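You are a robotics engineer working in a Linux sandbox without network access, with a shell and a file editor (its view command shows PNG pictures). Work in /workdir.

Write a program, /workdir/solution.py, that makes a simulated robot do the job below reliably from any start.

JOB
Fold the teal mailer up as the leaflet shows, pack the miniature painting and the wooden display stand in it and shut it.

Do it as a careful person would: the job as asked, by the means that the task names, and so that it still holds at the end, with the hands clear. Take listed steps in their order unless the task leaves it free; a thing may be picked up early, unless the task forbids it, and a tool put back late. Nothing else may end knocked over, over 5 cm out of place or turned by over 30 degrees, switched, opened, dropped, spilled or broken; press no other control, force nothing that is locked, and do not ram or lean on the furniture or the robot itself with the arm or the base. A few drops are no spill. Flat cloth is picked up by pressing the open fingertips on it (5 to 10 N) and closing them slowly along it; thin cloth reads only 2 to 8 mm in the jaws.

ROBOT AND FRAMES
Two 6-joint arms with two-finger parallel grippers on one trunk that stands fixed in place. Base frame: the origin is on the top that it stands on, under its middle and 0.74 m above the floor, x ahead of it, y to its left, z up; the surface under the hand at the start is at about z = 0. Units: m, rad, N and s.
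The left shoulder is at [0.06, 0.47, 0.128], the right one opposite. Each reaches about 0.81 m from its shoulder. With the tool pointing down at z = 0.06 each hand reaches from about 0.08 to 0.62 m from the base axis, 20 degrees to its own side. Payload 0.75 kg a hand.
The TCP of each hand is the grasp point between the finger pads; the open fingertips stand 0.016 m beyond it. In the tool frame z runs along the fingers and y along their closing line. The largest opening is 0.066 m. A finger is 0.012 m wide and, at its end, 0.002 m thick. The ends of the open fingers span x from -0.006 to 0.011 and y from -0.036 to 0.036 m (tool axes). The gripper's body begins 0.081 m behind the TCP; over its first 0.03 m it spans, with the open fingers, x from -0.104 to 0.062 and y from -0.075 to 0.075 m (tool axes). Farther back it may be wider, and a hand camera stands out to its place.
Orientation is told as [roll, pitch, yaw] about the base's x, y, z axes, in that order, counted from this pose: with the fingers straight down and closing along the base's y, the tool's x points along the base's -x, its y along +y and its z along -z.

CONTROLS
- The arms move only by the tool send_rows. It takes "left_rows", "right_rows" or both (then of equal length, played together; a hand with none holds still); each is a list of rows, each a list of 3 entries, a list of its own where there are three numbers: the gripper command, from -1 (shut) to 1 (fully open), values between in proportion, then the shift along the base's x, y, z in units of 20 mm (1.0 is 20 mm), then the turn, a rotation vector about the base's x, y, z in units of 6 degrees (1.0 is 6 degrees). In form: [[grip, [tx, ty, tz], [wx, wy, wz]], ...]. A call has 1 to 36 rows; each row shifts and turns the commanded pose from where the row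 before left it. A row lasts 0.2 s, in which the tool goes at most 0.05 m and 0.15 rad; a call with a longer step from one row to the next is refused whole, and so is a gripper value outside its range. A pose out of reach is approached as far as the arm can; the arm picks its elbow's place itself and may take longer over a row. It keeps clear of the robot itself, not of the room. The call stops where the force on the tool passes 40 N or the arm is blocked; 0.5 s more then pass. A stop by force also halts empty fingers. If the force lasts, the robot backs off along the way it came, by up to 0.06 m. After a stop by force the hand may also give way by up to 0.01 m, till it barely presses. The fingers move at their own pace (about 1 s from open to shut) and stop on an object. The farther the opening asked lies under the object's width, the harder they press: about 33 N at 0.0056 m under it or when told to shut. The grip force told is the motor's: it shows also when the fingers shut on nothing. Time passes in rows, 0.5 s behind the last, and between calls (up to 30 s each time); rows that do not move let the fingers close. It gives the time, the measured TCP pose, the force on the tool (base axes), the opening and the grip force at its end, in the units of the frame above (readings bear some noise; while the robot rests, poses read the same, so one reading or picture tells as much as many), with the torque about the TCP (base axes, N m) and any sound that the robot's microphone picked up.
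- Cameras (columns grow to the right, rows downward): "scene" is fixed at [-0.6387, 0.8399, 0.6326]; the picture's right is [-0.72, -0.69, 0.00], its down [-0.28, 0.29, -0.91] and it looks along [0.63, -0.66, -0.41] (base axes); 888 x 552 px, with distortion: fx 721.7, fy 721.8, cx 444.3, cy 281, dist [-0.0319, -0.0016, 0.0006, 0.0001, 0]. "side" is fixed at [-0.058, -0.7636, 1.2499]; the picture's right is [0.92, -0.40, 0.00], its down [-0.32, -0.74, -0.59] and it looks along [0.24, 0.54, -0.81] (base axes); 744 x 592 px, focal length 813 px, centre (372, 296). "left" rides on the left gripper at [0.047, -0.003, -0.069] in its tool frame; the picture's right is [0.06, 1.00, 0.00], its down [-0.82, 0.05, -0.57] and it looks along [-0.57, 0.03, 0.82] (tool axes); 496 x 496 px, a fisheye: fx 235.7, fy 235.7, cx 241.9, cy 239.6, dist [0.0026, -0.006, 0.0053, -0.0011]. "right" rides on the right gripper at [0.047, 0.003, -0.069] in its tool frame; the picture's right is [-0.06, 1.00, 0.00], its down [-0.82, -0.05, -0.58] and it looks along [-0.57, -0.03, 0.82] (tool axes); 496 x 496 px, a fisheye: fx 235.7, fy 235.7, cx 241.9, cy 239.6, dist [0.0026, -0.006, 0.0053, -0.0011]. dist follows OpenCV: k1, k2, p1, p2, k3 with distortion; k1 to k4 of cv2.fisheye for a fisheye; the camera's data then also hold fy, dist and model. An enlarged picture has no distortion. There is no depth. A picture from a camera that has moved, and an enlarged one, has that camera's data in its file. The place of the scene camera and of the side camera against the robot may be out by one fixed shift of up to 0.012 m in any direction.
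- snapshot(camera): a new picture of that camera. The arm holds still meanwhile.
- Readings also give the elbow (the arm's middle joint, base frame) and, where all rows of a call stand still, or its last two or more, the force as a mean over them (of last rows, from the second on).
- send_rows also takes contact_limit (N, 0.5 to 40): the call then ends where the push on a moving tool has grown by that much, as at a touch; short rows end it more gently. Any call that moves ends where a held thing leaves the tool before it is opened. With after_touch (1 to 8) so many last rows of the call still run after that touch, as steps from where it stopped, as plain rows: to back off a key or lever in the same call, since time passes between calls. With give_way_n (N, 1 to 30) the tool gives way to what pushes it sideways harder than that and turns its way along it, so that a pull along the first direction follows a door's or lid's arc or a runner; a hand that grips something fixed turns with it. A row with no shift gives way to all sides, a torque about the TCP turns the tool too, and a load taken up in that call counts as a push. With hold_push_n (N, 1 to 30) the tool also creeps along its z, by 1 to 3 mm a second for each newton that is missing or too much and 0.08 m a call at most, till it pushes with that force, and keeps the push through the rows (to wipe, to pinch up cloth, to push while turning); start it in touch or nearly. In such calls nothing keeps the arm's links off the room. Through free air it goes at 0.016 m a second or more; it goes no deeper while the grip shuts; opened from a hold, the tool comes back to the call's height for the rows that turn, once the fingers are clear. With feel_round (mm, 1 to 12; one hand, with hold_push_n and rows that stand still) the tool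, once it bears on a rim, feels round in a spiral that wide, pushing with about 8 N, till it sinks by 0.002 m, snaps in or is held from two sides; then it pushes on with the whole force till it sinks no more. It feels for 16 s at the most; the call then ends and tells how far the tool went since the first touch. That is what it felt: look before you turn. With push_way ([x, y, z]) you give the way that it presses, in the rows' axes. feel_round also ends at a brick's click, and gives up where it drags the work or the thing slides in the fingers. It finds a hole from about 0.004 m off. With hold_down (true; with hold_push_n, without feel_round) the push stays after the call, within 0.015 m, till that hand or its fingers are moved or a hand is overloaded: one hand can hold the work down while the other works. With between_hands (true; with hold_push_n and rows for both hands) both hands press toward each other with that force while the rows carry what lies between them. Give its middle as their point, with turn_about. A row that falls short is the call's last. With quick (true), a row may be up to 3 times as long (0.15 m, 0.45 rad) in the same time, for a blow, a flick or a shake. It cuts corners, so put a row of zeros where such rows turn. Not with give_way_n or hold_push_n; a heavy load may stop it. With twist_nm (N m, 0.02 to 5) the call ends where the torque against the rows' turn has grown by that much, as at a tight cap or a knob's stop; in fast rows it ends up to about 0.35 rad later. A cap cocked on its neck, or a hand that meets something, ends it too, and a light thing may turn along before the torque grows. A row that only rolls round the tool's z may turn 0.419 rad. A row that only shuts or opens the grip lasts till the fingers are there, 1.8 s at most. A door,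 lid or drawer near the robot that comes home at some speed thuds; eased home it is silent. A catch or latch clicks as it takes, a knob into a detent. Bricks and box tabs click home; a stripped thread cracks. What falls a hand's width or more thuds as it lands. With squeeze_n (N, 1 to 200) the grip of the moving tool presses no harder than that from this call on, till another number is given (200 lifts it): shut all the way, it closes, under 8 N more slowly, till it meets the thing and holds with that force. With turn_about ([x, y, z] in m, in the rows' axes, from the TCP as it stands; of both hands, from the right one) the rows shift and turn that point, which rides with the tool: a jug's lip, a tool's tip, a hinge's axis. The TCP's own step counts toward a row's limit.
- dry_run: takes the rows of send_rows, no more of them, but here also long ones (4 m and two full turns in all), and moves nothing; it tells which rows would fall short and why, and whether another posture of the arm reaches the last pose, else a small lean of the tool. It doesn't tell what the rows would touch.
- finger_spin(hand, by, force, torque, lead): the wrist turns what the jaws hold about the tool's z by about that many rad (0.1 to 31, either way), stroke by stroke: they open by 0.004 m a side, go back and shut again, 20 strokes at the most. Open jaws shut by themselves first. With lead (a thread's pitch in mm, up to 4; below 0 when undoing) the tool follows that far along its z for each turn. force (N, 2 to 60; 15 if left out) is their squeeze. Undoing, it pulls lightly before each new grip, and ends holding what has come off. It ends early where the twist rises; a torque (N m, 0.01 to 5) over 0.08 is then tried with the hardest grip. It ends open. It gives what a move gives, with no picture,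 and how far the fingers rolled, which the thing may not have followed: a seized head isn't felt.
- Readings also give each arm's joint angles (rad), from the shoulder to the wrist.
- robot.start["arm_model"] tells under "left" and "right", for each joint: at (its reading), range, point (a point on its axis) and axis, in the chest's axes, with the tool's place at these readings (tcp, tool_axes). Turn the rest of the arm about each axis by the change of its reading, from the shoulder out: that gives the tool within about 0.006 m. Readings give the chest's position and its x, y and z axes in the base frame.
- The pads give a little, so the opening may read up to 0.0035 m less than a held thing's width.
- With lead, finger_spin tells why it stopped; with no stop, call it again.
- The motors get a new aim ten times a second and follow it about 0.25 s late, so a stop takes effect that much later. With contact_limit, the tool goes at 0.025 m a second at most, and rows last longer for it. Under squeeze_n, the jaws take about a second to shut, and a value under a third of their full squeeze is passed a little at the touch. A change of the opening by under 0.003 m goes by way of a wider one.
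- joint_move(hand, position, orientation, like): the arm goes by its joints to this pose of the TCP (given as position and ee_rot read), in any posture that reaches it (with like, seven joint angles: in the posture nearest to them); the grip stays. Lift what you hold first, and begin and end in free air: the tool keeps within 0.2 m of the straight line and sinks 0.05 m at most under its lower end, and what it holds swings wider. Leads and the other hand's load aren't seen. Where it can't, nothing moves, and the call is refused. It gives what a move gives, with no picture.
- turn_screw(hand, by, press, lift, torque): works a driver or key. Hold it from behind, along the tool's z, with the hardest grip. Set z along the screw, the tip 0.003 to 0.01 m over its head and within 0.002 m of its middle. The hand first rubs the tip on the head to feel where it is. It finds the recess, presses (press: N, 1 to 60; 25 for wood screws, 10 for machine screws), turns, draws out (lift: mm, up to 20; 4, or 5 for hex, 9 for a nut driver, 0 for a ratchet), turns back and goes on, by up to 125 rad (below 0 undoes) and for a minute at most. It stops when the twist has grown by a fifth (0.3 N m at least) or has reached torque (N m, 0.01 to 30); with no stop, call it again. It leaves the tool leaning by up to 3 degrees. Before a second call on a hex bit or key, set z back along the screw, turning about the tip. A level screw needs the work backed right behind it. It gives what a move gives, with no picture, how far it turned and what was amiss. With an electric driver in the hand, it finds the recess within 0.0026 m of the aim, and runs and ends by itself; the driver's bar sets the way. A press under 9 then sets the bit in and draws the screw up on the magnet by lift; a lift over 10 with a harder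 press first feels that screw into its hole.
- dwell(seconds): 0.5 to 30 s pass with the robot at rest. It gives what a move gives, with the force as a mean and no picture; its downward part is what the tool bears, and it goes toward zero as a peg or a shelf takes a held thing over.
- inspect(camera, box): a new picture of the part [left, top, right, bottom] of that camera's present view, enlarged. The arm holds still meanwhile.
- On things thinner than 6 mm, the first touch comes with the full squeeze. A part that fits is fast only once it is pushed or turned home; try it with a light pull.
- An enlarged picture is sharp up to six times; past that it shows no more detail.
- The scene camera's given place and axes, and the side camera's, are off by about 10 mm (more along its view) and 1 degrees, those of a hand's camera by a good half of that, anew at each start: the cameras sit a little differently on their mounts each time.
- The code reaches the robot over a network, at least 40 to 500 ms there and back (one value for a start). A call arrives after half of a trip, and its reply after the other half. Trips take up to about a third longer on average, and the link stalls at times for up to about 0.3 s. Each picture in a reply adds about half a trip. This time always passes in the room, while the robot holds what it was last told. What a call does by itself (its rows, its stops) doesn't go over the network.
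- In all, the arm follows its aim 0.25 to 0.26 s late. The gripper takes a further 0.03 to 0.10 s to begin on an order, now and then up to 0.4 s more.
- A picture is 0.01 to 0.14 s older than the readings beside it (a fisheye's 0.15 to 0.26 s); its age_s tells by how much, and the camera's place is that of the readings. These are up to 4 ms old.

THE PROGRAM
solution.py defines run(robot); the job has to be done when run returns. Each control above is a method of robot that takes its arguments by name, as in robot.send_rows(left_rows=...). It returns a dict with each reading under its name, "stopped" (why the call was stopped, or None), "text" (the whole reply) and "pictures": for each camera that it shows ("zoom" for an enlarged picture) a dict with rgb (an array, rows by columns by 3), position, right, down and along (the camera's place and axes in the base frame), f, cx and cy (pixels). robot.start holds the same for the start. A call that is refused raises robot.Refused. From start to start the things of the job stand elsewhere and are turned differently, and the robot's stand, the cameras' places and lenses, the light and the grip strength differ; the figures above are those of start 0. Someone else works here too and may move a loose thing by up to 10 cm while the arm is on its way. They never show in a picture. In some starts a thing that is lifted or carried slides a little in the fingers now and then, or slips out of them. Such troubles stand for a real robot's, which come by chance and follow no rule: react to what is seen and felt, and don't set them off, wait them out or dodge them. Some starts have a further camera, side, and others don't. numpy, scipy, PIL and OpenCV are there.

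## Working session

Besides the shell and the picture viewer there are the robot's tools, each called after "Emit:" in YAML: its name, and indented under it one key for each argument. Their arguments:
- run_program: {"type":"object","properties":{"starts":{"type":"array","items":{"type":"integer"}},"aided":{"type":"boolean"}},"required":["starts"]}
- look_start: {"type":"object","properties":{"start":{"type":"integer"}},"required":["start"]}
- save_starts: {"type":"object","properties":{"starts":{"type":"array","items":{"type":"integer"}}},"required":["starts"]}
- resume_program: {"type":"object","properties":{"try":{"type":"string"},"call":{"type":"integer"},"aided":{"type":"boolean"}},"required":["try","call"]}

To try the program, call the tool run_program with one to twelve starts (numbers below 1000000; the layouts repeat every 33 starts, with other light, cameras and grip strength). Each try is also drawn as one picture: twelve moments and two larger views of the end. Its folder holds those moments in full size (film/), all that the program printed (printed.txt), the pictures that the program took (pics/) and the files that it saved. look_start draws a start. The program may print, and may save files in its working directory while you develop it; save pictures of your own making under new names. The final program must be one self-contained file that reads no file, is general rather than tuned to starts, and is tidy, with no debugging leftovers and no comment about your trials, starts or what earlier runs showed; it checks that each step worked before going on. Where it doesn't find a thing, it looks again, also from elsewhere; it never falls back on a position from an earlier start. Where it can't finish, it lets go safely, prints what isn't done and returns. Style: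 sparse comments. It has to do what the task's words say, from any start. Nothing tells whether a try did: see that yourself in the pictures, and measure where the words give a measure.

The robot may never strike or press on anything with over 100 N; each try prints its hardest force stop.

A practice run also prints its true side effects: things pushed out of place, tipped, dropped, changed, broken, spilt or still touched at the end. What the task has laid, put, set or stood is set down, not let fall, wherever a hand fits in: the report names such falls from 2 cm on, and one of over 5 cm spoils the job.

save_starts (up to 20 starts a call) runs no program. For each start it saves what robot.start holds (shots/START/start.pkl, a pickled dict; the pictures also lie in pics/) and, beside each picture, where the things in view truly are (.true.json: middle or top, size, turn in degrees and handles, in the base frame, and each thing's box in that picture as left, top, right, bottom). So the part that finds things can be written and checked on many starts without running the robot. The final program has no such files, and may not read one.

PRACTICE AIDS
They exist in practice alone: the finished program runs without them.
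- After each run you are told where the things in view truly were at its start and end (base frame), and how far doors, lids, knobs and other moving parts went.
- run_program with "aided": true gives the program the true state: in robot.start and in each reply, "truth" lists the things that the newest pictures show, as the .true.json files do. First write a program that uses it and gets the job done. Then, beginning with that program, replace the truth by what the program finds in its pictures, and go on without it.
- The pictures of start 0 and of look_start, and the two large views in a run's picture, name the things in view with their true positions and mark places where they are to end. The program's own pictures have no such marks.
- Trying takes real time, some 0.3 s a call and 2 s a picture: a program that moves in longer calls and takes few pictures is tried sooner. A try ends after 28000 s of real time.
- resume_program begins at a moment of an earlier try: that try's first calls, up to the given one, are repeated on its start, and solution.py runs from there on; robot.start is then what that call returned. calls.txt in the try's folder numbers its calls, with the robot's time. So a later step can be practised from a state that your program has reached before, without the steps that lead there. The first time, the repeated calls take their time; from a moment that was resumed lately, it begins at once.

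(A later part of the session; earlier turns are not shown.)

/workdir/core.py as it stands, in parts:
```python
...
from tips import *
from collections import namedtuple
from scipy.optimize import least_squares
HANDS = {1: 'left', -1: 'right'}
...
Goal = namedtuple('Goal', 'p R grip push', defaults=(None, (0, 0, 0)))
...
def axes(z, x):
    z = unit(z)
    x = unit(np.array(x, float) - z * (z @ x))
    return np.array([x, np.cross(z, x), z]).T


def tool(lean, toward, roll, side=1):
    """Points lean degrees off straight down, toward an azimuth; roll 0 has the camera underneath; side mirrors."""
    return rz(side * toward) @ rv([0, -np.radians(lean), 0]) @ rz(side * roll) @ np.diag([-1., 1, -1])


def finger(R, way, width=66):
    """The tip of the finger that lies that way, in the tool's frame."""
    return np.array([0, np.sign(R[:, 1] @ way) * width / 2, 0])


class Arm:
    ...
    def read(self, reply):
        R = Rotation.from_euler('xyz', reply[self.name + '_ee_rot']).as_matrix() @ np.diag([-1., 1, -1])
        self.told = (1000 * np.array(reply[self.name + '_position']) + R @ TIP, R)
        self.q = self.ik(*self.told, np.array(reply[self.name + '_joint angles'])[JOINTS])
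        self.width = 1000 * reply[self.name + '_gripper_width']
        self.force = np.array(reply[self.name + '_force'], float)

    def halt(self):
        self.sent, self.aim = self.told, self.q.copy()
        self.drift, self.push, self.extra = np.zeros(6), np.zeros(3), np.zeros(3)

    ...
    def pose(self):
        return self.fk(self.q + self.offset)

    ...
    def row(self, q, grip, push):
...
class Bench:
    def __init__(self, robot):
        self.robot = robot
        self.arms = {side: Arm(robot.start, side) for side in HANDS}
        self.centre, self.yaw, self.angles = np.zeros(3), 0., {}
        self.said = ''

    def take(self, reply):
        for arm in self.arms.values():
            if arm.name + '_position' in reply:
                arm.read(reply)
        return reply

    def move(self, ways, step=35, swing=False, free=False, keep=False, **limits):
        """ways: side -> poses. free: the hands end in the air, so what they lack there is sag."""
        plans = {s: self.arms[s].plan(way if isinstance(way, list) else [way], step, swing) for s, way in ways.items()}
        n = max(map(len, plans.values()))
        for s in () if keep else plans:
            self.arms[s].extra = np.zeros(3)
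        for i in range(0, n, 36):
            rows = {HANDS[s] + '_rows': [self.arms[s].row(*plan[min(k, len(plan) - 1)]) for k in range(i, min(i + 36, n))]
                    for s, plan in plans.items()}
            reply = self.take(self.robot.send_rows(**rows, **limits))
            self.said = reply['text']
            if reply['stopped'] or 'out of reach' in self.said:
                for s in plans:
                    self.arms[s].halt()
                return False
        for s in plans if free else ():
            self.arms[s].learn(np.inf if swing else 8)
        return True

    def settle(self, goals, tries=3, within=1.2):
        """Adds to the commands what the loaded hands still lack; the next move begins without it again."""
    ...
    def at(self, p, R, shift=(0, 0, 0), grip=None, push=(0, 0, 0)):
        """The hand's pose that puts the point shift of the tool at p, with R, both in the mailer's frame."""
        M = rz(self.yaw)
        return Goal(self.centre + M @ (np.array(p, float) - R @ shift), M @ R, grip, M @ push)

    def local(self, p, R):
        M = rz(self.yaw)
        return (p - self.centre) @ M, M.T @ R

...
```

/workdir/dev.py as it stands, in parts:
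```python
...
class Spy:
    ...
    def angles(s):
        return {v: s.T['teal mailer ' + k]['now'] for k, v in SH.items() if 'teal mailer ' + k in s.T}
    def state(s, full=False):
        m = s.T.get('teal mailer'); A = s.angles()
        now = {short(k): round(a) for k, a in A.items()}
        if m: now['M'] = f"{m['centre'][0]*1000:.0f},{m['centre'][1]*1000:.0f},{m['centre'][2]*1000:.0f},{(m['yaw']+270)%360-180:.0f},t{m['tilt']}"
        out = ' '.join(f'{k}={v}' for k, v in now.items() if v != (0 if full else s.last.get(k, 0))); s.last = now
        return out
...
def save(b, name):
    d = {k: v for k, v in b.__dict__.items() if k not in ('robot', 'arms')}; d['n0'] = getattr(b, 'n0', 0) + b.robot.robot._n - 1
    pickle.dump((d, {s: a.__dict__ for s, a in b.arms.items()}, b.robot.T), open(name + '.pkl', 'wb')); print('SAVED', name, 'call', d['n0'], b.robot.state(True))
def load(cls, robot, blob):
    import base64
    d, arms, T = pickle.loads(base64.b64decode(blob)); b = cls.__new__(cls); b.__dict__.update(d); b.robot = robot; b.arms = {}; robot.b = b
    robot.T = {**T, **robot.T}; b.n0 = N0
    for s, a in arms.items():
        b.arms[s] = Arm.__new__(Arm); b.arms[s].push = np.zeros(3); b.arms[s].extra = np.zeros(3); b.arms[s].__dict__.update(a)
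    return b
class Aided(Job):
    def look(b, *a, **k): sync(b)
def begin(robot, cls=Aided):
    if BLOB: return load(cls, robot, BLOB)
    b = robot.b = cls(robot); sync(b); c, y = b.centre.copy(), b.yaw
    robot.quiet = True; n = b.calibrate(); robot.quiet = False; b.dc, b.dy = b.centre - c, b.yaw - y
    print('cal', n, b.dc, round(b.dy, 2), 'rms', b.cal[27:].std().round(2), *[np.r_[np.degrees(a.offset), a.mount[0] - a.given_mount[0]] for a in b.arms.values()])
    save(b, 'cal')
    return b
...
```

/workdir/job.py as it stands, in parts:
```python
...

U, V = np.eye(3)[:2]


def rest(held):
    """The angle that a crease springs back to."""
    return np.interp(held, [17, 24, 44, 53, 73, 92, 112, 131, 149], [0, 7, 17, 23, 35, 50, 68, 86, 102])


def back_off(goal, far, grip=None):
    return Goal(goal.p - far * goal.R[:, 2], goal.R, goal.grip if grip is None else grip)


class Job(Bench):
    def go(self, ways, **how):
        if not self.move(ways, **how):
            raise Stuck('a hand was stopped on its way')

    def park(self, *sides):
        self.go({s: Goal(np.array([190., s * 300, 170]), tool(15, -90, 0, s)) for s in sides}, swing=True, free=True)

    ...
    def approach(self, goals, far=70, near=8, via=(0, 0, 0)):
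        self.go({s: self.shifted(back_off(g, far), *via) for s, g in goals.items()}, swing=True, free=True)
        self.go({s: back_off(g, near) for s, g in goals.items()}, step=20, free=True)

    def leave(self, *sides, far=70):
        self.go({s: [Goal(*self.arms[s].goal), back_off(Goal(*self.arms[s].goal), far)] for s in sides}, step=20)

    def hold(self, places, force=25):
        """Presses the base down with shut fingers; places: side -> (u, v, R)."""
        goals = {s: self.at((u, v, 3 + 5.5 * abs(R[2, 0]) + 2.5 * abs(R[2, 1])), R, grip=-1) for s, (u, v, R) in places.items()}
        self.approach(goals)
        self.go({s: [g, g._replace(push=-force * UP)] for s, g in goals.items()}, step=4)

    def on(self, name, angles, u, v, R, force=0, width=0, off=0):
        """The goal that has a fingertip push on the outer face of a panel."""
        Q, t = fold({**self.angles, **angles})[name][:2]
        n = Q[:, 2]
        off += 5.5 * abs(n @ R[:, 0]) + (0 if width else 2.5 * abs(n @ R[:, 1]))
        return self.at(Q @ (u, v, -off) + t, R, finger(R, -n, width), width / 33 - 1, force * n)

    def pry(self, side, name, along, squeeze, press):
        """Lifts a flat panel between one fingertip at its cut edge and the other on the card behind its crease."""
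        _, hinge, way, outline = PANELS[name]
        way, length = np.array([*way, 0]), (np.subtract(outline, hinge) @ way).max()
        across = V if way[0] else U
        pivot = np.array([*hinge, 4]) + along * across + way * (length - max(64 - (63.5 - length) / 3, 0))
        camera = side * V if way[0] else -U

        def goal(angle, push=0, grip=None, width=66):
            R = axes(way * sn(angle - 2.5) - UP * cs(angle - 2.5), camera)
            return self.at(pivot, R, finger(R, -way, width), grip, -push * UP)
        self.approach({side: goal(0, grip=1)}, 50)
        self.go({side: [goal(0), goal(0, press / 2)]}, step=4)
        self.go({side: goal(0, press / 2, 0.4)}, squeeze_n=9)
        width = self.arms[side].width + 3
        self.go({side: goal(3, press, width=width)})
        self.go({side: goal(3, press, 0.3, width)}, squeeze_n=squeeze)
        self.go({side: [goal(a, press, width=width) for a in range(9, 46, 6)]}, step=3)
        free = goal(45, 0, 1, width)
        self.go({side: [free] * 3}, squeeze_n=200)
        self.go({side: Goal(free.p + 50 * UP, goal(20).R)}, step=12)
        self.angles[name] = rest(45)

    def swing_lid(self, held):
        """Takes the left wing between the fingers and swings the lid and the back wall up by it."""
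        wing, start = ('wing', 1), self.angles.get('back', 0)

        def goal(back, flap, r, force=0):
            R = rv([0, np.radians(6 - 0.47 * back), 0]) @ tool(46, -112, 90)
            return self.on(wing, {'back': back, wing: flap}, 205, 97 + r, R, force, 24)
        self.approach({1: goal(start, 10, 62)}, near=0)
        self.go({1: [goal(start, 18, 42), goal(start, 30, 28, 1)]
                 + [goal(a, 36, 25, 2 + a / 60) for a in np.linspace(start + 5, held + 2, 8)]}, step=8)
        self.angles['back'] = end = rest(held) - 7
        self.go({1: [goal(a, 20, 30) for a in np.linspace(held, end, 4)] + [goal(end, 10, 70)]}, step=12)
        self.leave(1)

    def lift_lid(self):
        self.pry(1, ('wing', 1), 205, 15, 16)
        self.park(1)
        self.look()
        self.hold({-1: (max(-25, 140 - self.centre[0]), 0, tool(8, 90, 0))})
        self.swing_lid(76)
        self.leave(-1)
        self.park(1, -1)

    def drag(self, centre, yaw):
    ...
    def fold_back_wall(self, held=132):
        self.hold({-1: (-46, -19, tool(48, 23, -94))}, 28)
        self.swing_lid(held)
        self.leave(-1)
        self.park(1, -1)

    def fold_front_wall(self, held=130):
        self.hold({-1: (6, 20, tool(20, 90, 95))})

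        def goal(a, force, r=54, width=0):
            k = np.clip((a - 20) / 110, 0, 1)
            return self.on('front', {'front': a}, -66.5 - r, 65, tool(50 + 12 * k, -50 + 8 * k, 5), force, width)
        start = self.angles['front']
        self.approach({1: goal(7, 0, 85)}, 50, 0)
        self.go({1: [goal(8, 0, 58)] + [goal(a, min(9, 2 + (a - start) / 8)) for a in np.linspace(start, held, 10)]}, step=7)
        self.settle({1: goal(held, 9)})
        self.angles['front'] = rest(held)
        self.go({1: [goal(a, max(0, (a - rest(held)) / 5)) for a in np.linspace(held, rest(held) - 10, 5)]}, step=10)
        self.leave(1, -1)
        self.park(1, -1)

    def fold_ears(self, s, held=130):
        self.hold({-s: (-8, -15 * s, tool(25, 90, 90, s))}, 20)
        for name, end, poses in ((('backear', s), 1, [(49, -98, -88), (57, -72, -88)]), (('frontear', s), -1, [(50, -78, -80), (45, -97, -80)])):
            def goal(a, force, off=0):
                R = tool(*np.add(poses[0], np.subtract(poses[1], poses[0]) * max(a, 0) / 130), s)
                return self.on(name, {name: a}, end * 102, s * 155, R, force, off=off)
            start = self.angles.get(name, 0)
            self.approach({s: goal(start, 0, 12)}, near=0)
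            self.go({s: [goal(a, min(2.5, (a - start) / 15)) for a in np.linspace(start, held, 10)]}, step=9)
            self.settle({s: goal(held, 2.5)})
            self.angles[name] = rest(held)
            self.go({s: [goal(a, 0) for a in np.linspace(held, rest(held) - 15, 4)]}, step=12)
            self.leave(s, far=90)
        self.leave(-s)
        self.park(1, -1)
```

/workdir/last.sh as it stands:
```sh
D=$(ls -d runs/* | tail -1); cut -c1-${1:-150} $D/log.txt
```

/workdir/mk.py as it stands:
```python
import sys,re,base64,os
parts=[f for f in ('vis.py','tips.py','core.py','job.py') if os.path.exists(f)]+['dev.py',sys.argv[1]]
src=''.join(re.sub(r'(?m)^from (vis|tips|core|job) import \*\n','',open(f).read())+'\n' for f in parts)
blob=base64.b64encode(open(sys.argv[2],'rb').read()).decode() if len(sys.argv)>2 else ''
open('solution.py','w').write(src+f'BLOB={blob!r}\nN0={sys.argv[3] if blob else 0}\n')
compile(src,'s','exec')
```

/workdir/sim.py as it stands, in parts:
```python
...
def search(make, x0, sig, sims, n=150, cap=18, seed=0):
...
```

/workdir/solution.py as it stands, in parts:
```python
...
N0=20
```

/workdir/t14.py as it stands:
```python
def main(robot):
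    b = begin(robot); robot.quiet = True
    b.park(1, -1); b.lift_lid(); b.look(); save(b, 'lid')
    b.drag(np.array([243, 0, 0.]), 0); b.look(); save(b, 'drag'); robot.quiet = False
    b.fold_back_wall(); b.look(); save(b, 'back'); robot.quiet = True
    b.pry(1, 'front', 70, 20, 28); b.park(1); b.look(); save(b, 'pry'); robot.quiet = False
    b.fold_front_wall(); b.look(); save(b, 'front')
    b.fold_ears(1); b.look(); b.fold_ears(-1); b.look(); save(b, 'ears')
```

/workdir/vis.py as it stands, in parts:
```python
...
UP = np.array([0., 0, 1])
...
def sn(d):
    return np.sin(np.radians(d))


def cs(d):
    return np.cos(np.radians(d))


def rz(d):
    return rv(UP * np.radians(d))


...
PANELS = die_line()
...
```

Emit:
resume_program:
  try: "020_start23"
  call: 20
  aided: true

```text
start 23: the program ran to its end; ended at 133 s after 35 calls; force stops 0; side effects: mailer is still touched; mailer left dust is still touched; picture: runs/034_start23/film.png
truly, at the start (base frame, m): teal mailer middle [0.217, 0.042, 0.002], turned -84.0 degrees; miniature painting middle [0.35, 0.441, 0.008], turned 47.0 degrees; teal mailer inside top [0.221, 0.042, 0.003], turned -84.0 degrees; wooden display stand middle [0.066, -0.298, 0.008], turned -8.0 degrees; teal mailer right back ear middle [0.326, -0.083, 0.002], turned to 0.0 degrees (shut 90.0, open 0.0); teal mailer right lid wing middle [0.423, -0.059, 0.002], turned to 0.0 degrees (shut 90.0, open 0.0); teal mailer right outer wall middle [0.23, -0.098, 0.002], turned to 0.0 degrees (shut 90.0, open 0.0); teal mailer right wall top middle [0.233, -0.132, 0.002], turned to 0.0 degrees (shut 90.0, open 0.0); teal mailer back wall middle [0.314, 0.051, 0.002], turned to -0.0 degrees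 (shut 90.0, open 0.0); teal mailer right inner wall middle [0.237, -0.166, 0.002], turned to 0.0 degrees (shut 90.0, open 0.0); orange colour block middle [0.338, -0.24, 0.008], turned -7.0 degrees; teal mailer lid middle [0.41, 0.06, 0.002], turned to -0.0 degrees (shut 90.0, open 0.0); teal mailer right front ear middle [0.133, -0.102, 0.002], turned to -0.0 degrees (shut 90.0, open 0.0); teal mailer left back ear middle [0.3, 0.185, 0.002], turned to 0.0 degrees (shut 90.0, open 0.0); teal mailer tuck flap middle [0.503, 0.069, 0.002], turned to -0.0 degrees (shut 90.0, open 0.0); teal mailer left outer wall middle [0.203, 0.181, 0.002], turned to 0.0 degrees (shut 90.0, open 0.0)
truly, at the end (base frame, m): teal mailer middle [0.238, 0.003, 0.002], turned -86.0 degrees; miniature painting middle [0.35, 0.441, 0.008], turned 47.0 degrees; teal mailer inside top [0.242, 0.003, 0.003], turned -86.0 degrees; wooden display stand middle [0.066, -0.298, 0.008], turned -8.0 degrees; teal mailer left lid wing middle [0.233, 0.121, 0.115], turned to 28.8 degrees (shut 90.0, open 0.0); teal mailer front wall middle [0.14, -0.003, 0.002], turned to 0.2 degrees (shut 90.0, open 0.0); teal mailer back wall middle [0.292, 0.007, 0.031], turned to 112.7 degrees (shut 90.0, open 0.0); teal mailer right front ear middle [0.15, -0.138, 0.002], turned to 0.0 degrees (shut 90.0, open 0.0); teal mailer lid middle [0.252, 0.004, 0.118], turned to 2.8 degrees (shut 90.0, open 0.0); teal mailer right outer wall middle [0.247, -0.137, 0.002], turned to 0.1 degrees (shut 90.0, open 0.0); teal mailer left back ear middle [0.284, 0.141, 0.029], turned to 0.0 degrees (shut 90.0, open 0.0); teal mailer tuck flap middle [0.212, 0.002, 0.202], turned to 0.6 degrees (shut 90.0, open 0.0); teal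 mailer left outer wall middle [0.229, 0.143, 0.002], turned to 0.0 degrees (shut 90.0, open 0.0); teal mailer left wall top middle [0.226, 0.178, 0.002], turned to -0.0 degrees (shut 90.0, open 0.0); teal mailer right back ear middle [0.301, -0.128, 0.029], turned to -0.0 degrees (shut 90.0, open 0.0); teal mailer right lid wing middle [0.259, -0.116, 0.12], turned to 0.1 degrees (shut 90.0, open 0.0)
truly, parts that move: teal mailer right back ear turns from 90 (shut) to 0 (open) degrees: 0 at the start, 0 to 0 on the way, -0 at the end; teal mailer right lid wing turns from 90 (shut) to 0 (open) degrees: 0 at the start, 0 to 0.1 on the way, 0.1 at the end; teal mailer right outer wall turns from 90 (shut) to 0 (open) degrees: 0 at the start, 0 to 0.1 on the way, 0.1 at the end; teal mailer right wall top turns from 90 (shut) to 0 (open) degrees: 0 at the start, -0.1 to 0 on the way, -0.1 at the end; teal mailer back wall turns from 90 (shut) to 0 (open) degrees: -0 at the start, -0 to 133.2 on the way, 112.7 at the end; teal mailer right inner wall turns from 90 (shut) to 0 (open) degrees: 0 at the start, -0.1 to 0 on the way, -0 at the end; teal mailer lid turns from 90 (shut) to 0 (open) degrees: -0 at the start, -1.7 to 8 on the way, 2.8 at the end; teal mailer right front ear turns from 90 (shut) to 0 (open) degrees: -0 at the start, -0 to -0 on the way, 0 at the end
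```

```bash
cd /workdir; sh last.sh 150
```

```text
SAVED lid call 41 B=29 T=1 lw=19 M=218,39,2,5,t0
SAVED drag call 47 B=26 T=1 lw=19 M=239,3,2,3,t0
28 R[-95 -41 50] e[-1 -2 -2] F[0 -3 1] w0  
29 R[-50 -22 11] e[1 -1 1] F[-1 -3 2] w0  
30 R[-46 -19 3] e[0 0 -2] F[0 -2 27] w0  
31 L[197 199 128] e[1 2 -1] F[-4 1 0] w24  
32 L[182 150 80] e[-1 0 1] F[-1 1 2] w24 Lid=-1 
33 L[-16 109 123] e[-2 -3 0] F[4 -7 -1] w26 B=118 Lid=0 lw=37 
34 L[-48 108 96] e[-1 -4 2] F[3 -3 2] w26 B=133 Lid=-2 lw=47 
35 L[-12 115 129] e[-87 -44 -16] F[0 0 1] w24 B=113 Lid=3 lw=29 M=238,3,2,4,t0 stopped in row 7 (left hand): the held thing left the tool; the command
    ~~~~~~~~~~~~~~^^^^^^
  File "solution.py", line 615, in swing_lid
    self.go({1: [goal(a, 20, 30) for a in np.linspace(held, end, 4)] + [goal(end, 10, 70)]}, step=12)
    ~~~~~~~^^^^^^^^^^^^^^^^^^^^^^^^^^^^^^^^^^^^^^^^^^^^^^^^^^^^^^^^^^^^^^^^^^^^^^^^^^^^^^^^^^^^^^^^^^
  File "solution.py", line 553, in go
    raise Stuck('a hand was stopped on its way')
<run_path>.Stuck: a hand was stopped on its way
```

```bash
cd /workdir; python3 - <<'E'
s=open('core.py').read()
a=s.index("        for i in range(0, n, 36):"); b=s.index("        for s in plans if free else ():")
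s=s[:a]+'''        i = 0
        while i < n:
            rows = {HANDS[s] + '_rows': [self.arms[s].row(*plan[min(k, len(plan) - 1)]) for k in range(i, min(i + 36, n))]
                    for s, plan in plans.items()}
            reply = self.take(self.robot.send_rows(**rows, **limits))
            self.said = reply['text']
            brushed = not self.carrying and re.search(r'in row (\\d+).*held thing left', reply['stopped'] or '')
            i += int(brushed[1]) if brushed else 36
            if reply['stopped'] or 'out of reach' in self.said:
                for s in plans:
                    self.arms[s].halt()
                if not brushed:
                    return False
'''+s[b:]
s=s.replace("        self.said = ''\n","        self.said, self.carrying = '', False\n").replace("from collections import namedtuple","import re\nfrom collections import namedtuple")
open('core.py','w').write(s)
s=open('dev.py').read()
s=s.replace("b.n0 = N0","b.n0 = N0; b.carrying = False")
open('dev.py','w').write(s)
s=open('job.py').read()
s=s.replace("return self.on(wing, {'back': back, wing: flap}, 205, 97 + r, R, force, 24)","return self.on(wing, {'back': back, wing: flap}, 205, 97 + r, R, force, 24 + back / 8)")
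open('job.py','w').write(s)
E
grep -h "stopped in row" runs/034_start23/calls.txt | head -2 | cut -c1-300;  python3 mk.py t14.py runs/020_start23/cal.pkl 20
```

```text
(no output)
```

Emit:
resume_program:
  try: "020_start23"
  call: 20
  aided: true

```text
start 23: the program ran to its end; ended at 225 s after 66 calls; force stops 1, the hardest at 40 N; side effects: mailer is still touched; picture: runs/035_start23/film.png
truly, at the start (base frame, m): teal mailer middle [0.217, 0.042, 0.002], turned -84.0 degrees; miniature painting middle [0.35, 0.441, 0.008], turned 47.0 degrees; teal mailer inside top [0.221, 0.042, 0.003], turned -84.0 degrees; wooden display stand middle [0.066, -0.298, 0.008], turned -8.0 degrees; teal mailer right back ear middle [0.326, -0.083, 0.002], turned to 0.0 degrees (shut 90.0, open 0.0); teal mailer right lid wing middle [0.423, -0.059, 0.002], turned to 0.0 degrees (shut 90.0, open 0.0); teal mailer right outer wall middle [0.23, -0.098, 0.002], turned to 0.0 degrees (shut 90.0, open 0.0); teal mailer right wall top middle [0.233, -0.132, 0.002], turned to 0.0 degrees (shut 90.0, open 0.0); teal mailer back wall middle [0.314, 0.051, 0.002], turned to -0.0 degrees (shut 90.0, open 0.0); teal mailer right inner wall middle [0.237, -0.166, 0.002], turned to 0.0 degrees (shut 90.0, open 0.0); orange colour block middle [0.338, -0.24, 0.008], turned -7.0 degrees; teal mailer lid middle [0.41, 0.06, 0.002], turned to -0.0 degrees (shut 90.0, open 0.0); teal mailer right front ear middle [0.133, -0.102, 0.002], turned to -0.0 degrees (shut 90.0, open 0.0); teal mailer left back ear middle [0.3, 0.185, 0.002], turned to 0.0 degrees (shut 90.0, open 0.0); teal mailer tuck flap middle [0.503, 0.069, 0.002], turned to -0.0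 degrees (shut 90.0, open 0.0); teal mailer left outer wall middle [0.203, 0.181, 0.002], turned to 0.0 degrees (shut 90.0, open 0.0)
truly, at the end (base frame, m): teal mailer middle [0.238, 0.009, 0.002], turned -83.0 degrees; miniature painting middle [0.35, 0.441, 0.008], turned 47.0 degrees; teal mailer inside top [0.242, 0.009, 0.003], turned -83.0 degrees; wooden display stand middle [0.066, -0.298, 0.008], turned -8.0 degrees; teal mailer left back ear middle [0.318, 0.154, 0.002], turned to 0.2 degrees (shut 90.0, open 0.0); teal mailer front wall middle [0.163, 0.0, 0.031], turned to 73.1 degrees (shut 90.0, open 0.0); teal mailer left wall top middle [0.217, 0.182, 0.002], turned to -0.0 degrees (shut 90.0, open 0.0); teal mailer left inner wall middle [0.213, 0.216, 0.002], turned to -0.0 degrees (shut 90.0, open 0.0); teal mailer left lid wing middle [0.418, 0.152, 0.003], turned to 2.7 degrees (shut 90.0, open 0.0); teal mailer left outer wall middle [0.221, 0.148, 0.002], turned to 0.0 degrees (shut 90.0, open 0.0); teal mailer back wall middle [0.335, 0.02, 0.002], turned to 0.0 degrees (shut 90.0, open 0.0); teal mailer right outer wall middle [0.254, -0.13, 0.002], turned to 0.0 degrees (shut 90.0, open 0.0); teal mailer right front ear middle [0.179, -0.134, 0.03], turned to -0.8 degrees (shut 90.0, open 0.0); teal mailer right wall top middle [0.259, -0.165, 0.002], turned to 0.0 degrees (shut 90.0, open 0.0); teal mailer right back ear middle [0.35, -0.114, 0.002], turned to 0.1 degrees (shut 90.0, open 0.0); teal mailer left front ear middle [0.146, 0.134, 0.03], turned to -0.8 degrees (shut 90.0, open 0.0)
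truly, parts that move: teal mailer right back ear turns from 90 (shut) to 0 (open) degrees: 0 at the start, 0 to 0.2 on the way, 0.1 at the end; teal mailer right lid wing turns from 90 (shut) to 0 (open) degrees: 0 at the start, 0 to 0.1 on the way, 0.1 at the end; teal mailer right outer wall turns from 90 (shut) to 0 (open) degrees: 0 at the start, 0 to 0.2 on the way, 0 at the end; teal mailer right wall top turns from 90 (shut) to 0 (open) degrees: 0 at the start, 0 to 0.1 on the way, 0 at the end; teal mailer back wall turns from 90 (shut) to 0 (open) degrees: -0 at the start, -0.1 to -0 on the way, 0 at the end; teal mailer right inner wall turns from 90 (shut) to 0 (open) degrees: 0 at the start, 0 to 0 on the way, 0 at the end; teal mailer lid turns from 90 (shut) to 0 (open) degrees: -0 at the start, -0 to -0 on the way, 0 at the end; teal mailer right front ear turns from 90 (shut) to 0 (open) degrees: -0 at the start, -0.8 to 0.2 on the way, -0.8 at the end
```

```bash
cd /workdir; sh last.sh 150
```

```text
SAVED lid call 41 lw=3 M=218,39,2,5,t0
SAVED drag call 47 lw=3 M=237,8,2,7,t0
28 R[-95 -40 52] e[-2 -1 0] F[0 -4 1] w0  
29 R[-51 -22 11] e[1 -1 0] F[-1 -3 2] w0  
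30 R[-46 -18 3] e[0 1 -2] F[0 -1 25] w0  
31 L[227 200 67] e[0 3 1] F[-4 1 1] w28  
32 L[201 150 19] e[-1 -1 0] F[1 -1 2] w24  
33 L[28 104 144] e[-5 -4 -1] F[2 -4 0] w36  
34 L[-57 105 95] e[-4 -2 -2] F[1 0 2] w40  
35 L[75 154 147] e[2 -2 0] F[2 -4 0] w34  
36 L[65 202 198] e[1 -1 -1] F[1 -1 -3] w34  
37 R[-95 -37 52] e[-2 2 0] F[0 4 -2] w0  
38 L[-13 294 170] e[0 -1 0] F[2 -2 1] w34 R[-84 -298 172] e[0 3 2] F[2 2 2] w0  
SAVED back call 58 lw=3 M=237,8,2,7,t0
SAVED pry call 68 F=16 lw=3 M=237,8,2,7,t0
49 R[4 -4 68] e[-2 0 -2] F[-2 -4 0] w0  
50 R[6 16 11] e[0 -1 0] F[-3 -4 1] w0  
51 R[7 20 3] e[1 0 -1] F[0 -5 32] w0  
52 L[-176 95 38] e[1 1 0] F[2 2 2] w0  
53 L[-152 66 6] e[0 1 0] F[1 3 1] w0  
54 L[-30 69 42] e[5 4 -3] F[-4 0 5] w0 F=134 
55 L[-30 69 42] e[5 4 -4] F[-2 1 3] w0 F=135 lfe=-1 rfe=-1 
56 L[-31 69 43] e[4 4 -3] F[0 4 2] w0 F=134 
57 L[-34 66 46] e[1 1 0] F[-1 4 2] w0 F=129 
58 L[-88 64 52] e[-1 -1 0] F[2 2 0] w0 F=73 
59 L[-128 106 91] e[-1 0 0] F[-1 -4 -2] w0 R[7 -3 70] e[2 1 1] F[3 5 -2] w0  
60 L[-12 295 169] e[1 0 -1] F[0 -1 -2] w0 R[-83 -300 171] e[2 1 1] F[2 2 1] w0  
SAVED front call 80 F=73 lfe=-1 lw=3 rfe=-1 M=237,8,2,7,t0
61 R[-9 -46 66] e[-1 -1 -1] F[-2 -3 0] w0  
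62 R[-8 -18 12] e[0 0 1] F[-3 -3 1] w0  
63 R[-8 -14 3] e[0 1 -1] F[-1 -4 23] w0 M=237,9,2,7,t0 
64 L[92 201 48] e[-2 -1 0] F[0 0 1] w0  
65 L[107 207 32] e[-2 0 0] F[1 0 2] w0  
66 L[107 171 2] e[5 16 16] F[1 -1 2] w0 M=238,9,2,7,t0 stopped in row 4 (left hand): the force on the tool passed its limit at 40 
    ~~~~~~~~~~~~~^^^^^^^^^^^^^^^^^^^^^^^^^^^^^^^^^
  File "solution.py", line 568, in approach
    self.go({s: back_off(g, near) for s, g in goals.items()}, step=20, free=True)
    ~~~~~~~^^^^^^^^^^^^^^^^^^^^^^^^^^^^^^^^^^^^^^^^^^^^^^^^^^^^^^^^^^^^^^^^^^^^^^
  File "solution.py", line 558, in go
    raise Stuck('a hand was stopped on its way')
<run_path>.Stuck: a hand was stopped on its way
```

```bash
cd /workdir; sed -i "s/        self.force = np.array(reply\[self.name + '_force'\], float)/        self.force, self.moment = np.array(reply[self.name + '_force']), np.array(reply[self.name + '_moment'])/" core.py
cat > t15.py <<'E'
def probe(b, side, name, along, press=20):
    _, hinge, way, outline = PANELS[name]
    way, length = np.array([*way, 0]), (np.subtract(outline, hinge) @ way).max()
    across = V if way[0] else U
    pivot = np.array([*hinge, 4]) + along * across + way * (length - max(64 - (63.5 - length) / 3, 0))
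    camera = side * V if way[0] else -U
    def goal(angle, push=0, grip=None, width=66):
        R = axes(way * sn(angle) - UP * cs(angle), camera)
        return b.at(pivot, R, finger(R, -way, width), grip, -push * UP)
    b.approach({side: goal(-6, grip=1)}, 50); a = b.arms[side]; ax = rz(b.yaw) @ np.cross(way, UP)
    out = [f'air {a.moment @ ax:.2f}']
    b.go({side: [goal(-6), goal(-6, press)]}, step=4)
    for t in np.arange(-6, 1.6, 0.75):
        b.go({side: goal(t, press)}); z = b.local(*a.pose)[1][:, 2]
        out.append(f'{np.degrees(np.arcsin(z @ way)):.1f}:{a.moment @ ax:.2f}/{a.force[2]:.0f}')
    print(name, *out); b.leave(side); b.park(side); b.look()
def main(robot):
    b = begin(robot); robot.quiet = True; b.park(1, -1)
    probe(b, 1, ('wing', 1), 205); probe(b, 1, ('inner', 1), 0); probe(b, -1, ('inner', -1), 0); probe(b, 1, 'front', 70)
    b.drag(np.array([240, 42, 0.]), 6); b.look()
    b.pry(1, 'front', 70, 20, 28); b.park(1); b.look(); print(robot.state())
    b.hold({-1: (6, 20, tool(20, 90, 95))})
    def goal(a, force, r=54, width=0):
        k = np.clip((a - 20) / 110, 0, 1)
        return b.on('front', {'front': a}, -66.5 - r, 65, tool(50 + 12 * k, -50 + 8 * k, 5), force, width)
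    b.approach({1: goal(7, 0, 85)}, 50, 0); b.go({1: [goal(8, 0, 58), goal(17, 2)]}, step=7); lo = 17
    for held, wait in ((100, 0), (100, 0), (100, 10), (128, 0), (128, 0), (128, 0), (128, 3), (128, 15), (140, 0), (150, 0)):
        b.go({1: [goal(a, min(6, (a - lo) / 8)) for a in np.linspace(lo, held, 8)]}, step=9)
        if wait: robot.dwell(seconds=wait)
        h = robot.angles(); lo = held - 72
        b.go({1: [goal(a, 0) for a in np.linspace(held, lo, 7)]}, step=12); r = robot.angles()['front']
        robot.dwell(seconds=3); print(held, wait, 'held', h['front'], h['frontear', 1], 'rest', r, robot.angles()['front'], robot.angles()['frontear', 1])
E
python3 mk.py t15.py runs/020_start23/cal.pkl 20
```

```text
(no output)
```

Emit:
resume_program:
  try: "020_start23"
  call: 20
  aided: true

```text
start 23: the program ran to its end; ended at 42 s after 4 calls; force stops 1, the hardest at 42 N; side effects: none; picture: runs/036_start23/film.png
truly, at the start (base frame, m): teal mailer middle [0.217, 0.042, 0.002], turned -84.0 degrees; miniature painting middle [0.35, 0.441, 0.008], turned 47.0 degrees; teal mailer inside top [0.221, 0.042, 0.003], turned -84.0 degrees; wooden display stand middle [0.066, -0.298, 0.008], turned -8.0 degrees; teal mailer right back ear middle [0.326, -0.083, 0.002], turned to 0.0 degrees (shut 90.0, open 0.0); teal mailer right lid wing middle [0.423, -0.059, 0.002], turned to 0.0 degrees (shut 90.0, open 0.0); teal mailer right outer wall middle [0.23, -0.098, 0.002], turned to 0.0 degrees (shut 90.0, open 0.0); teal mailer right wall top middle [0.233, -0.132, 0.002], turned to 0.0 degrees (shut 90.0, open 0.0); teal mailer back wall middle [0.314, 0.051, 0.002], turned to -0.0 degrees (shut 90.0, open 0.0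); teal mailer right inner wall middle [0.237, -0.166, 0.002], turned to 0.0 degrees (shut 90.0, open 0.0); orange colour block middle [0.338, -0.24, 0.008], turned -7.0 degrees; teal mailer lid middle [0.41, 0.06, 0.002], turned to -0.0 degrees (shut 90.0, open 0.0); teal mailer right front ear middle [0.133, -0.102, 0.002], turned to -0.0 degrees (shut 90.0, open 0.0); teal mailer left back ear middle [0.3, 0.185, 0.002], turned to 0.0 degrees (shut 90.0, open 0.0); teal mailer tuck flap middle [0.503, 0.069, 0.002], turned to -0.0 degrees (shut 90.0, open 0.0); teal mailer left outer wall middle [0.203, 0.181, 0.002], turned to 0.0 degrees (shut 90.0, open 0.0)
truly, at the end (base frame, m): teal mailer middle [0.217, 0.042, 0.002], turned -84.0 degrees; miniature painting middle [0.35, 0.441, 0.008], turned 47.0 degrees; teal mailer inside top [0.221, 0.042, 0.003], turned -84.0 degrees; wooden display stand middle [0.066, -0.298, 0.008], turned -8.0 degrees; teal mailer left lid wing middle [0.4, 0.181, 0.002], turned to 0.0 degrees (shut 90.0, open 0.0); teal mailer left back ear middle [0.3, 0.185, 0.002], turned to 0.0 degrees (shut 90.0, open 0.0); teal mailer lid middle [0.41, 0.06, 0.002], turned to -0.0 degrees (shut 90.0, open 0.0); blue colour block middle [0.538, 0.22, 0.008], turned -177.0 degrees; teal mailer tuck flap middle [0.503, 0.069, 0.002], turned to -0.0 degrees (shut 90.0, open 0.0); teal mailer back wall middle [0.314, 0.051, 0.002], turned to -0.0 degrees (shut 90.0, open 0.0); teal mailer left outer wall middle [0.203, 0.181, 0.002], turned to 0.0 degrees (shut 90.0, open 0.0); teal mailer left wall top middle [0.2, 0.216, 0.002], turned to 0.0 degrees (shut 90.0, open 0.0); teal mailer left inner wall middle [0.197, 0.25, 0.002], turned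 to 0.0 degrees (shut 90.0, open 0.0); teal mailer right inner wall middle [0.237, -0.166, 0.002], turned to 0.0 degrees (shut 90.0, open 0.0); orange colour block middle [0.338, -0.24, 0.008], turned -7.0 degrees; teal mailer right lid wing middle [0.423, -0.059, 0.002], turned to 0.0 degrees (shut 90.0, open 0.0)
truly, parts that move: teal mailer right back ear turns from 90 (shut) to 0 (open) degrees: 0 at the start, 0 to 0 on the way, 0 at the end; teal mailer right lid wing turns from 90 (shut) to 0 (open) degrees: 0 at the start, 0 to 0 on the way, 0 at the end; teal mailer right outer wall turns from 90 (shut) to 0 (open) degrees: 0 at the start, 0 to 0 on the way, 0 at the end; teal mailer right wall top turns from 90 (shut) to 0 (open) degrees: 0 at the start, 0 to 0 on the way, 0 at the end; teal mailer back wall turns from 90 (shut) to 0 (open) degrees: -0 at the start, -0 to -0 on the way, -0 at the end; teal mailer right inner wall turns from 90 (shut) to 0 (open) degrees: 0 at the start, 0 to 0 on the way, 0 at the end; teal mailer lid turns from 90 (shut) to 0 (open) degrees: -0 at the start, -0 to -0 on the way, -0 at the end; teal mailer right front ear turns from 90 (shut) to 0 (open) degrees: -0 at the start, -0 to -0 on the way, -0 at the end
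```

```bash
cd /workdir; sh last.sh 250
```

```text
4 L[206 124 6] e[1 1 5] F[-1 0 3] w66 M=217,42,2,6,t0 stopped in row 6 (left hand): the force on the tool passed its limit at 42 
    ~~~~~^^^^^^^^^^^^^^^^^^^^^^^^
  File "solution.py", line 760, in probe
    b.go({side: [goal(-6), goal(-6, press)]}, step=4)
    ~~~~^^^^^^^^^^^^^^^^^^^^^^^^^^^^^^^^^^^^^^^^^^^^^
  File "solution.py", line 558, in go
    raise Stuck('a hand was stopped on its way')
<run_path>.Stuck: a hand was stopped on its way
```

```bash
cd /workdir; python3 - <<'E'
s=open('t15.py').read()
s=s.replace("return b.at(pivot, R,","return b.at(pivot + UP * max(0, -66 * sn(angle) - 3), R,")
s=s.replace("b.go({side: [goal(-6), goal(-6, press)]}, step=4)","b.go({side: [goal(-6), goal(-6, 8)]}, step=4); dz = (a.pose[0] - a.goal[0])[2]; pivot[2] += dz; out += [f'dz {dz:.1f} F {a.force[2]:.0f}']")
s=s.replace("b.pry(1, 'front', 70, 20, 28)","b.pry(1, 'front', 70, 20, 26)")
open('t15.py','w').write(s)
E
python3 mk.py t15.py runs/020_start23/cal.pkl 20
```

```text
(no output)
```

Emit:
resume_program:
  try: "020_start23"
  call: 20
  aided: true

```text
start 23: the program ran to its end; ended at 302 s after 120 calls; force stops 0; side effects: mailer is still touched; picture: runs/037_start23/film.png
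truly, at the start (base frame, m): teal mailer middle [0.217, 0.042, 0.002], turned -84.0 degrees; miniature painting middle [0.35, 0.441, 0.008], turned 47.0 degrees; teal mailer inside top [0.221, 0.042, 0.003], turned -84.0 degrees; wooden display stand middle [0.066, -0.298, 0.008], turned -8.0 degrees; teal mailer right back ear middle [0.326, -0.083, 0.002], turned to 0.0 degrees (shut 90.0, open 0.0); teal mailer right lid wing middle [0.423, -0.059, 0.002], turned to 0.0 degrees (shut 90.0, open 0.0); teal mailer right outer wall middle [0.23, -0.098, 0.002], turned to 0.0 degrees (shut 90.0, open 0.0); teal mailer right wall top middle [0.233, -0.132, 0.002], turned to 0.0 degrees (shut 90.0, open 0.0); teal mailer back wall middle [0.314, 0.051, 0.002], turned to -0.0 degrees (shut 90.0, open 0.0); teal mailer right inner wall middle [0.237, -0.166, 0.002], turned to 0.0 degrees (shut 90.0, open 0.0); orange colour block middle [0.338, -0.24, 0.008], turned -7.0 degrees; teal mailer lid middle [0.41, 0.06, 0.002], turned to -0.0 degrees (shut 90.0, open 0.0); teal mailer right front ear middle [0.133, -0.102, 0.002], turned to -0.0 degrees (shut 90.0, open 0.0); teal mailer left back ear middle [0.3, 0.185, 0.002], turned to 0.0 degrees (shut 90.0, open 0.0); teal mailer tuck flap middle [0.503, 0.069, 0.002], turned to -0.0 degrees (shut 90.0, open 0.0); teal mailer left outer wall middle [0.203, 0.181, 0.002], turned to 0.0 degrees (shut 90.0, open 0.0)
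truly, at the end (base frame, m): teal mailer middle [0.233, 0.041, 0.002], turned -84.0 degrees; miniature painting middle [0.35, 0.441, 0.008], turned 47.0 degrees; teal mailer inside top [0.237, 0.041, 0.003], turned -84.0 degrees; wooden display stand middle [0.066, -0.298, 0.008], turned -8.0 degrees; teal mailer front wall middle [0.162, 0.034, 0.032], turned to 81.4 degrees (shut 90.0, open 0.0); teal mailer left front ear middle [0.148, 0.168, 0.031], turned to -0.6 degrees (shut 90.0, open 0.0); teal mailer back wall middle [0.33, 0.051, 0.002], turned to 0.0 degrees (shut 90.0, open 0.0); teal mailer left outer wall middle [0.218, 0.18, 0.002], turned to 0.0 degrees (shut 90.0, open 0.0); teal mailer left back ear middle [0.315, 0.185, 0.002], turned to 0.1 degrees (shut 90.0, open 0.0); teal mailer left wall top middle [0.214, 0.215, 0.002], turned to 0.0 degrees (shut 90.0, open 0.0); teal mailer right outer wall middle [0.247, -0.098, 0.002], turned to 0.0 degrees (shut 90.0, open 0.0); teal mailer right front ear middle [0.176, -0.101, 0.031], turned to -0.6 degrees (shut 90.0, open 0.0); teal mailer right back ear middle [0.343, -0.083, 0.002], turned to 0.0 degrees (shut 90.0, open 0.0); teal mailer left inner wall middle [0.211, 0.249, 0.002], turned to 0.0 degrees (shut 90.0, open 0.0); teal mailer right wall top middle [0.251, -0.133, 0.002], turned to -0.0 degrees (shut 90.0, open 0.0); teal mailer lid middle [0.426, 0.061, 0.002], turned to -0.0 degrees (shut 90.0, open 0.0)
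truly, parts that move: teal mailer right back ear turns from 90 (shut) to 0 (open) degrees: 0 at the start, 0 to 0 on the way, 0 at the end; teal mailer right lid wing turns from 90 (shut) to 0 (open) degrees: 0 at the start, 0 to 0 on the way, 0 at the end; teal mailer right outer wall turns from 90 (shut) to 0 (open) degrees: 0 at the start, -0.1 to 0.2 on the way, 0 at the end; teal mailer right wall top turns from 90 (shut) to 0 (open) degrees: 0 at the start, 0 to 0 on the way, -0 at the end; teal mailer back wall turns from 90 (shut) to 0 (open) degrees: -0 at the start, -0.1 to -0 on the way, 0 at the end; teal mailer right inner wall turns from 90 (shut) to 0 (open) degrees: 0 at the start, 0 to 0.1 on the way, 0.1 at the end; teal mailer lid turns from 90 (shut) to 0 (open) degrees: -0 at the start, -0 to -0 on the way, -0 at the end; teal mailer right front ear turns from 90 (shut) to 0 (open) degrees: -0 at the start, -11.5 to -0 on the way, -0.6 at the end
```

```bash
cd /workdir; sh last.sh 250
```

```text
('wing', 1) air 0.09 dz 1.1 F 20 -6.1:0.55/20 -5.2:0.59/21 -4.6:0.59/21 -3.6:0.62/21 -3.1:0.50/19 -2.3:-0.73/19 -2.0:-0.75/20 -1.0:-0.78/20 -0.3:-0.78/20 0.3:-0.78/19 0.7:-0.75/18
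('inner', 1) air 0.06 dz -0.4 F 19 -6.0:1.35/35 -5.4:0.67/23 -4.2:0.68/22 -3.6:0.61/22 -2.7:0.59/21 -2.4:-0.65/21 -1.6:-0.72/18 -1.0:-0.73/19 -0.2:-0.74/19 0.4:-0.70/18 1.0:-0.70/18
('inner', -1) air 0.09 dz -0.2 F 16 -6.1:1.03/29 -5.5:0.51/21 -4.5:0.47/20 -4.0:0.54/21 -3.4:0.52/22 -2.4:0.52/21 -2.0:-0.77/19 -1.1:-0.80/20 -0.3:-0.81/18 0.5:-0.80/18 1.0:-0.80/18
front air 0.03 dz -0.3 F 14 -6.0:0.78/25 -5.2:0.76/25 -4.5:0.75/24 -3.7:0.77/25 -2.9:0.71/22 -2.4:-0.22/26 -2.2:-0.80/22 -1.3:-0.81/21 -0.5:-0.60/16 0.2:-0.59/17 0.7:-0.54/14
F=17 M=232,40,2,6,t0
100 0 held 101.9 0.0 rest 50.3 50.3 0.0
100 0 held 103.0 0.0 rest 53.2 53.2 0.0
100 10 held 102.8 0.0 rest 59.5 59.5 0.0
128 0 held 127.8 0.0 rest 66.8 66.8 0.0
128 0 held 129.6 0.0 rest 70.1 70.1 0.0
128 0 held 129.7 0.0 rest 72.4 72.4 0.0
128 3 held 130.1 0.0 rest 76.0 76.0 0.0
128 15 held 132.2 0.0 rest 78.4 78.4 0.0
140 0 held 138.2 -5.6 rest 80.0 80.0 -0.5
150 0 held 140.7 -11.5 rest 81.4 81.4 -0.6
```

```bash
cd /workdir; python3 - <<'E'
s=open('job.py').read()
a=s.index("def rest(held):"); b=s.index("def back_off")
s=s[:a]+s[b:]
s=s.replace("U, V = np.eye(3)[:2]\n","U, V = np.eye(3)[:2]\nKEPT = 0.57\n")
a=s.index("    def pry("); b=s.index("    def swing_lid(")
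s=s[:a]+'''    def pry(self, side, name, along, squeeze):
        """Lifts a flat panel between one fingertip at its cut edge and the other on the card behind its crease."""
        arm, (_, hinge, way, outline) = self.arms[side], PANELS[name]
        way, length = np.array([*way, 0]), (np.subtract(outline, hinge) @ way).max()
        width = min(66, length + 4)
        pivot = np.array([*hinge, 3.5]) + along * (V if way[0] else U) + way * (length - width - 2)

        def goal(tilt, push=0, out=0, grip=None):
            R = axes(way * sn(tilt) - UP * cs(tilt), side * V if way[0] else -U)
            p = pivot + out * way + UP * max(0, -width * sn(tilt) - 3)
            return self.at(p, R, finger(R, -way, width), grip, -push * UP)
        self.approach({side: goal(-5.5, 0, 7, width / 33 - 1)}, 50, 5)
        idle = arm.moment
        self.go({side: [goal(-5.5, 0, 7), goal(-5.5, 6, 7)]}, step=3)
        pivot[2] += (arm.pose[0] - arm.goal[0])[2]
        self.go({side: [goal(-5.5, 3), goal(-5.5, 3), goal(-5, 20)]}, step=3)
        for tilt in np.arange(-4.4, 1, 0.6):
            self.go({side: goal(tilt, 22)})
            if (arm.moment - idle) @ rz(self.yaw) @ np.cross(way, UP) < -0.35:
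                break
        print('tilt', tilt)
        self.go({side: goal(tilt, 22, grip=(length - 9) / 33 - 1)}, squeeze_n=squeeze)
        width = arm.width + 3
        self.go({side: [goal(a, 22) for a in np.linspace(tilt + 3, 43, 8)]}, step=3)
        self.wait(2)
        free = goal(43, grip=1)
        self.go({side: [free] * 3}, squeeze_n=200)
        self.go({side: Goal(free.p + 50 * UP, goal(20).R)}, step=12)
        self.angles[name] = 20

'''+s[b:]
s=s.replace("    def park(self","    def wait(self, seconds):\n        self.take(self.robot.dwell(seconds=seconds))\n\n    def park(self")
s=s.replace("self.pry(1, ('wing', 1), 205, 15, 16)","self.pry(1, ('wing', 1), 205, 13)")
s=s.replace("def swing_lid(self, held):","def swing_lid(self, held, seconds):").replace("self.swing_lid(76)","self.swing_lid(72, 3)").replace("self.swing_lid(held)","self.swing_lid(held, 8)")
s=s.replace("        self.angles['back'] = end = rest(held) - 7\n","        self.wait(seconds)\n        self.angles['back'] = end = KEPT * held - 5\n")
s=s.replace("self.settle({1: goal(held, 9)})\n","self.settle({1: goal(held, 9)})\n        self.wait(8)\n").replace("self.settle({s: goal(held, 2.5)})\n","self.settle({s: goal(held, 2.5)})\n            self.wait(6)\n")
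s=s.replace("rest(held)","KEPT * held").replace("def fold_front_wall(self, held=130)","def fold_front_wall(self, held=132)").replace("def fold_ears(self, s, held=130)","def fold_ears(self, s, held=140)")
open('job.py','w').write(s)
E
cat > t14.py <<'E'
def main(robot):
    b = begin(robot); robot.quiet = True
    b.park(1, -1); b.lift_lid(); b.look(); save(b, 'lid')
    b.drag(np.array([243, 0, 0.]), 0); b.look(); save(b, 'drag')
    b.fold_back_wall(); b.look(); save(b, 'back'); robot.quiet = False
    b.pry(1, 'front', 70, 18); b.park(1); b.look(); save(b, 'pry'); robot.quiet = True
    b.fold_front_wall(); b.look(); save(b, 'front'); robot.quiet = False
    b.fold_ears(1); b.look(); robot.quiet = True; b.fold_ears(-1); b.look(); save(b, 'ears')
E
python3 mk.py t14.py runs/020_start23/cal.pkl 20
```

```text
(no output)
```

Emit:
resume_program:
  try: "020_start23"
  call: 20
  aided: true

```text
start 23: the program ran to its end; ended at 272 s after 86 calls; force stops 0; side effects: mailer is still touched; picture: runs/038_start23/film.png
truly, at the start (base frame, m): teal mailer middle [0.217, 0.042, 0.002], turned -84.0 degrees; miniature painting middle [0.35, 0.441, 0.008], turned 47.0 degrees; teal mailer inside top [0.221, 0.042, 0.003], turned -84.0 degrees; wooden display stand middle [0.066, -0.298, 0.008], turned -8.0 degrees; teal mailer right back ear middle [0.326, -0.083, 0.002], turned to 0.0 degrees (shut 90.0, open 0.0); teal mailer right lid wing middle [0.423, -0.059, 0.002], turned to 0.0 degrees (shut 90.0, open 0.0); teal mailer right outer wall middle [0.23, -0.098, 0.002], turned to 0.0 degrees (shut 90.0, open 0.0); teal mailer right wall top middle [0.233, -0.132, 0.002], turned to 0.0 degrees (shut 90.0, open 0.0); teal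 mailer back wall middle [0.314, 0.051, 0.002], turned to -0.0 degrees (shut 90.0, open 0.0); teal mailer right inner wall middle [0.237, -0.166, 0.002], turned to 0.0 degrees (shut 90.0, open 0.0); orange colour block middle [0.338, -0.24, 0.008], turned -7.0 degrees; teal mailer lid middle [0.41, 0.06, 0.002], turned to -0.0 degrees (shut 90.0, open 0.0); teal mailer right front ear middle [0.133, -0.102, 0.002], turned to -0.0 degrees (shut 90.0, open 0.0); teal mailer left back ear middle [0.3, 0.185, 0.002], turned to 0.0 degrees (shut 90.0, open 0.0); teal mailer tuck flap middle [0.503, 0.069, 0.002], turned to -0.0 degrees (shut 90.0, open 0.0); teal mailer left outer wall middle [0.203, 0.181, 0.002], turned to 0.0 degrees (shut 90.0, open 0.0)
truly, at the end (base frame, m): teal mailer middle [0.242, 0.004, 0.002], turned -88.0 degrees; miniature painting middle [0.35, 0.441, 0.008], turned 47.0 degrees; teal mailer inside top [0.246, 0.004, 0.003], turned -88.0 degrees; wooden display stand middle [0.066, -0.298, 0.008], turned -8.0 degrees; teal mailer front wall middle [0.169, 0.001, 0.032], turned to 78.0 degrees (shut 90.0, open 0.0); teal mailer back wall middle [0.322, 0.008, 0.03], turned to 65.3 degrees (shut 90.0, open 0.0); teal mailer left front ear middle [0.163, 0.136, 0.031], turned to -1.3 degrees (shut 90.0, open 0.0); teal mailer right outer wall middle [0.248, -0.136, 0.002], turned to 0.0 degrees (shut 90.0, open 0.0); teal mailer right front ear middle [0.174, -0.133, 0.031], turned to -1.3 degrees (shut 90.0, open 0.0); teal mailer left inner wall middle [0.234, 0.213, 0.002], turned to -0.0 degrees (shut 90.0, open 0.0); teal mailer right back ear middle [0.327, -0.127, 0.029], turned to 0.0 degrees (shut 90.0, open 0.0); teal mailer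 left wall top middle [0.235, 0.179, 0.002], turned to -0.0 degrees (shut 90.0, open 0.0); teal mailer left back ear middle [0.29, 0.115, 0.041], turned to 81.9 degrees (shut 90.0, open 0.0); teal mailer right wall top middle [0.249, -0.17, 0.002], turned to -0.0 degrees (shut 90.0, open 0.0); teal mailer left outer wall middle [0.237, 0.144, 0.002], turned to 0.0 degrees (shut 90.0, open 0.0); teal mailer lid middle [0.362, 0.009, 0.118], turned to 0.6 degrees (shut 90.0, open 0.0)
truly, parts that move: teal mailer right back ear turns from 90 (shut) to 0 (open) degrees: 0 at the start, 0 to 0 on the way, 0 at the end; teal mailer right lid wing turns from 90 (shut) to 0 (open) degrees: 0 at the start, 0 to 0.1 on the way, 0.1 at the end; teal mailer right outer wall turns from 90 (shut) to 0 (open) degrees: 0 at the start, 0 to 0.2 on the way, 0 at the end; teal mailer right wall top turns from 90 (shut) to 0 (open) degrees: 0 at the start, 0 to 0 on the way, -0 at the end; teal mailer back wall turns from 90 (shut) to 0 (open) degrees: -0 at the start, -0.1 to 131.8 on the way, 65.3 at the end; teal mailer right inner wall turns from 90 (shut) to 0 (open) degrees: 0 at the start, 0 to 0 on the way, -0 at the end; teal mailer lid turns from 90 (shut) to 0 (open) degrees: -0 at the start, -0.9 to 8 on the way, 0.6 at the end; teal mailer right front ear turns from 90 (shut) to 0 (open) degrees: -0 at the start, -3.8 to -0 on the way, -1.3 at the end
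```

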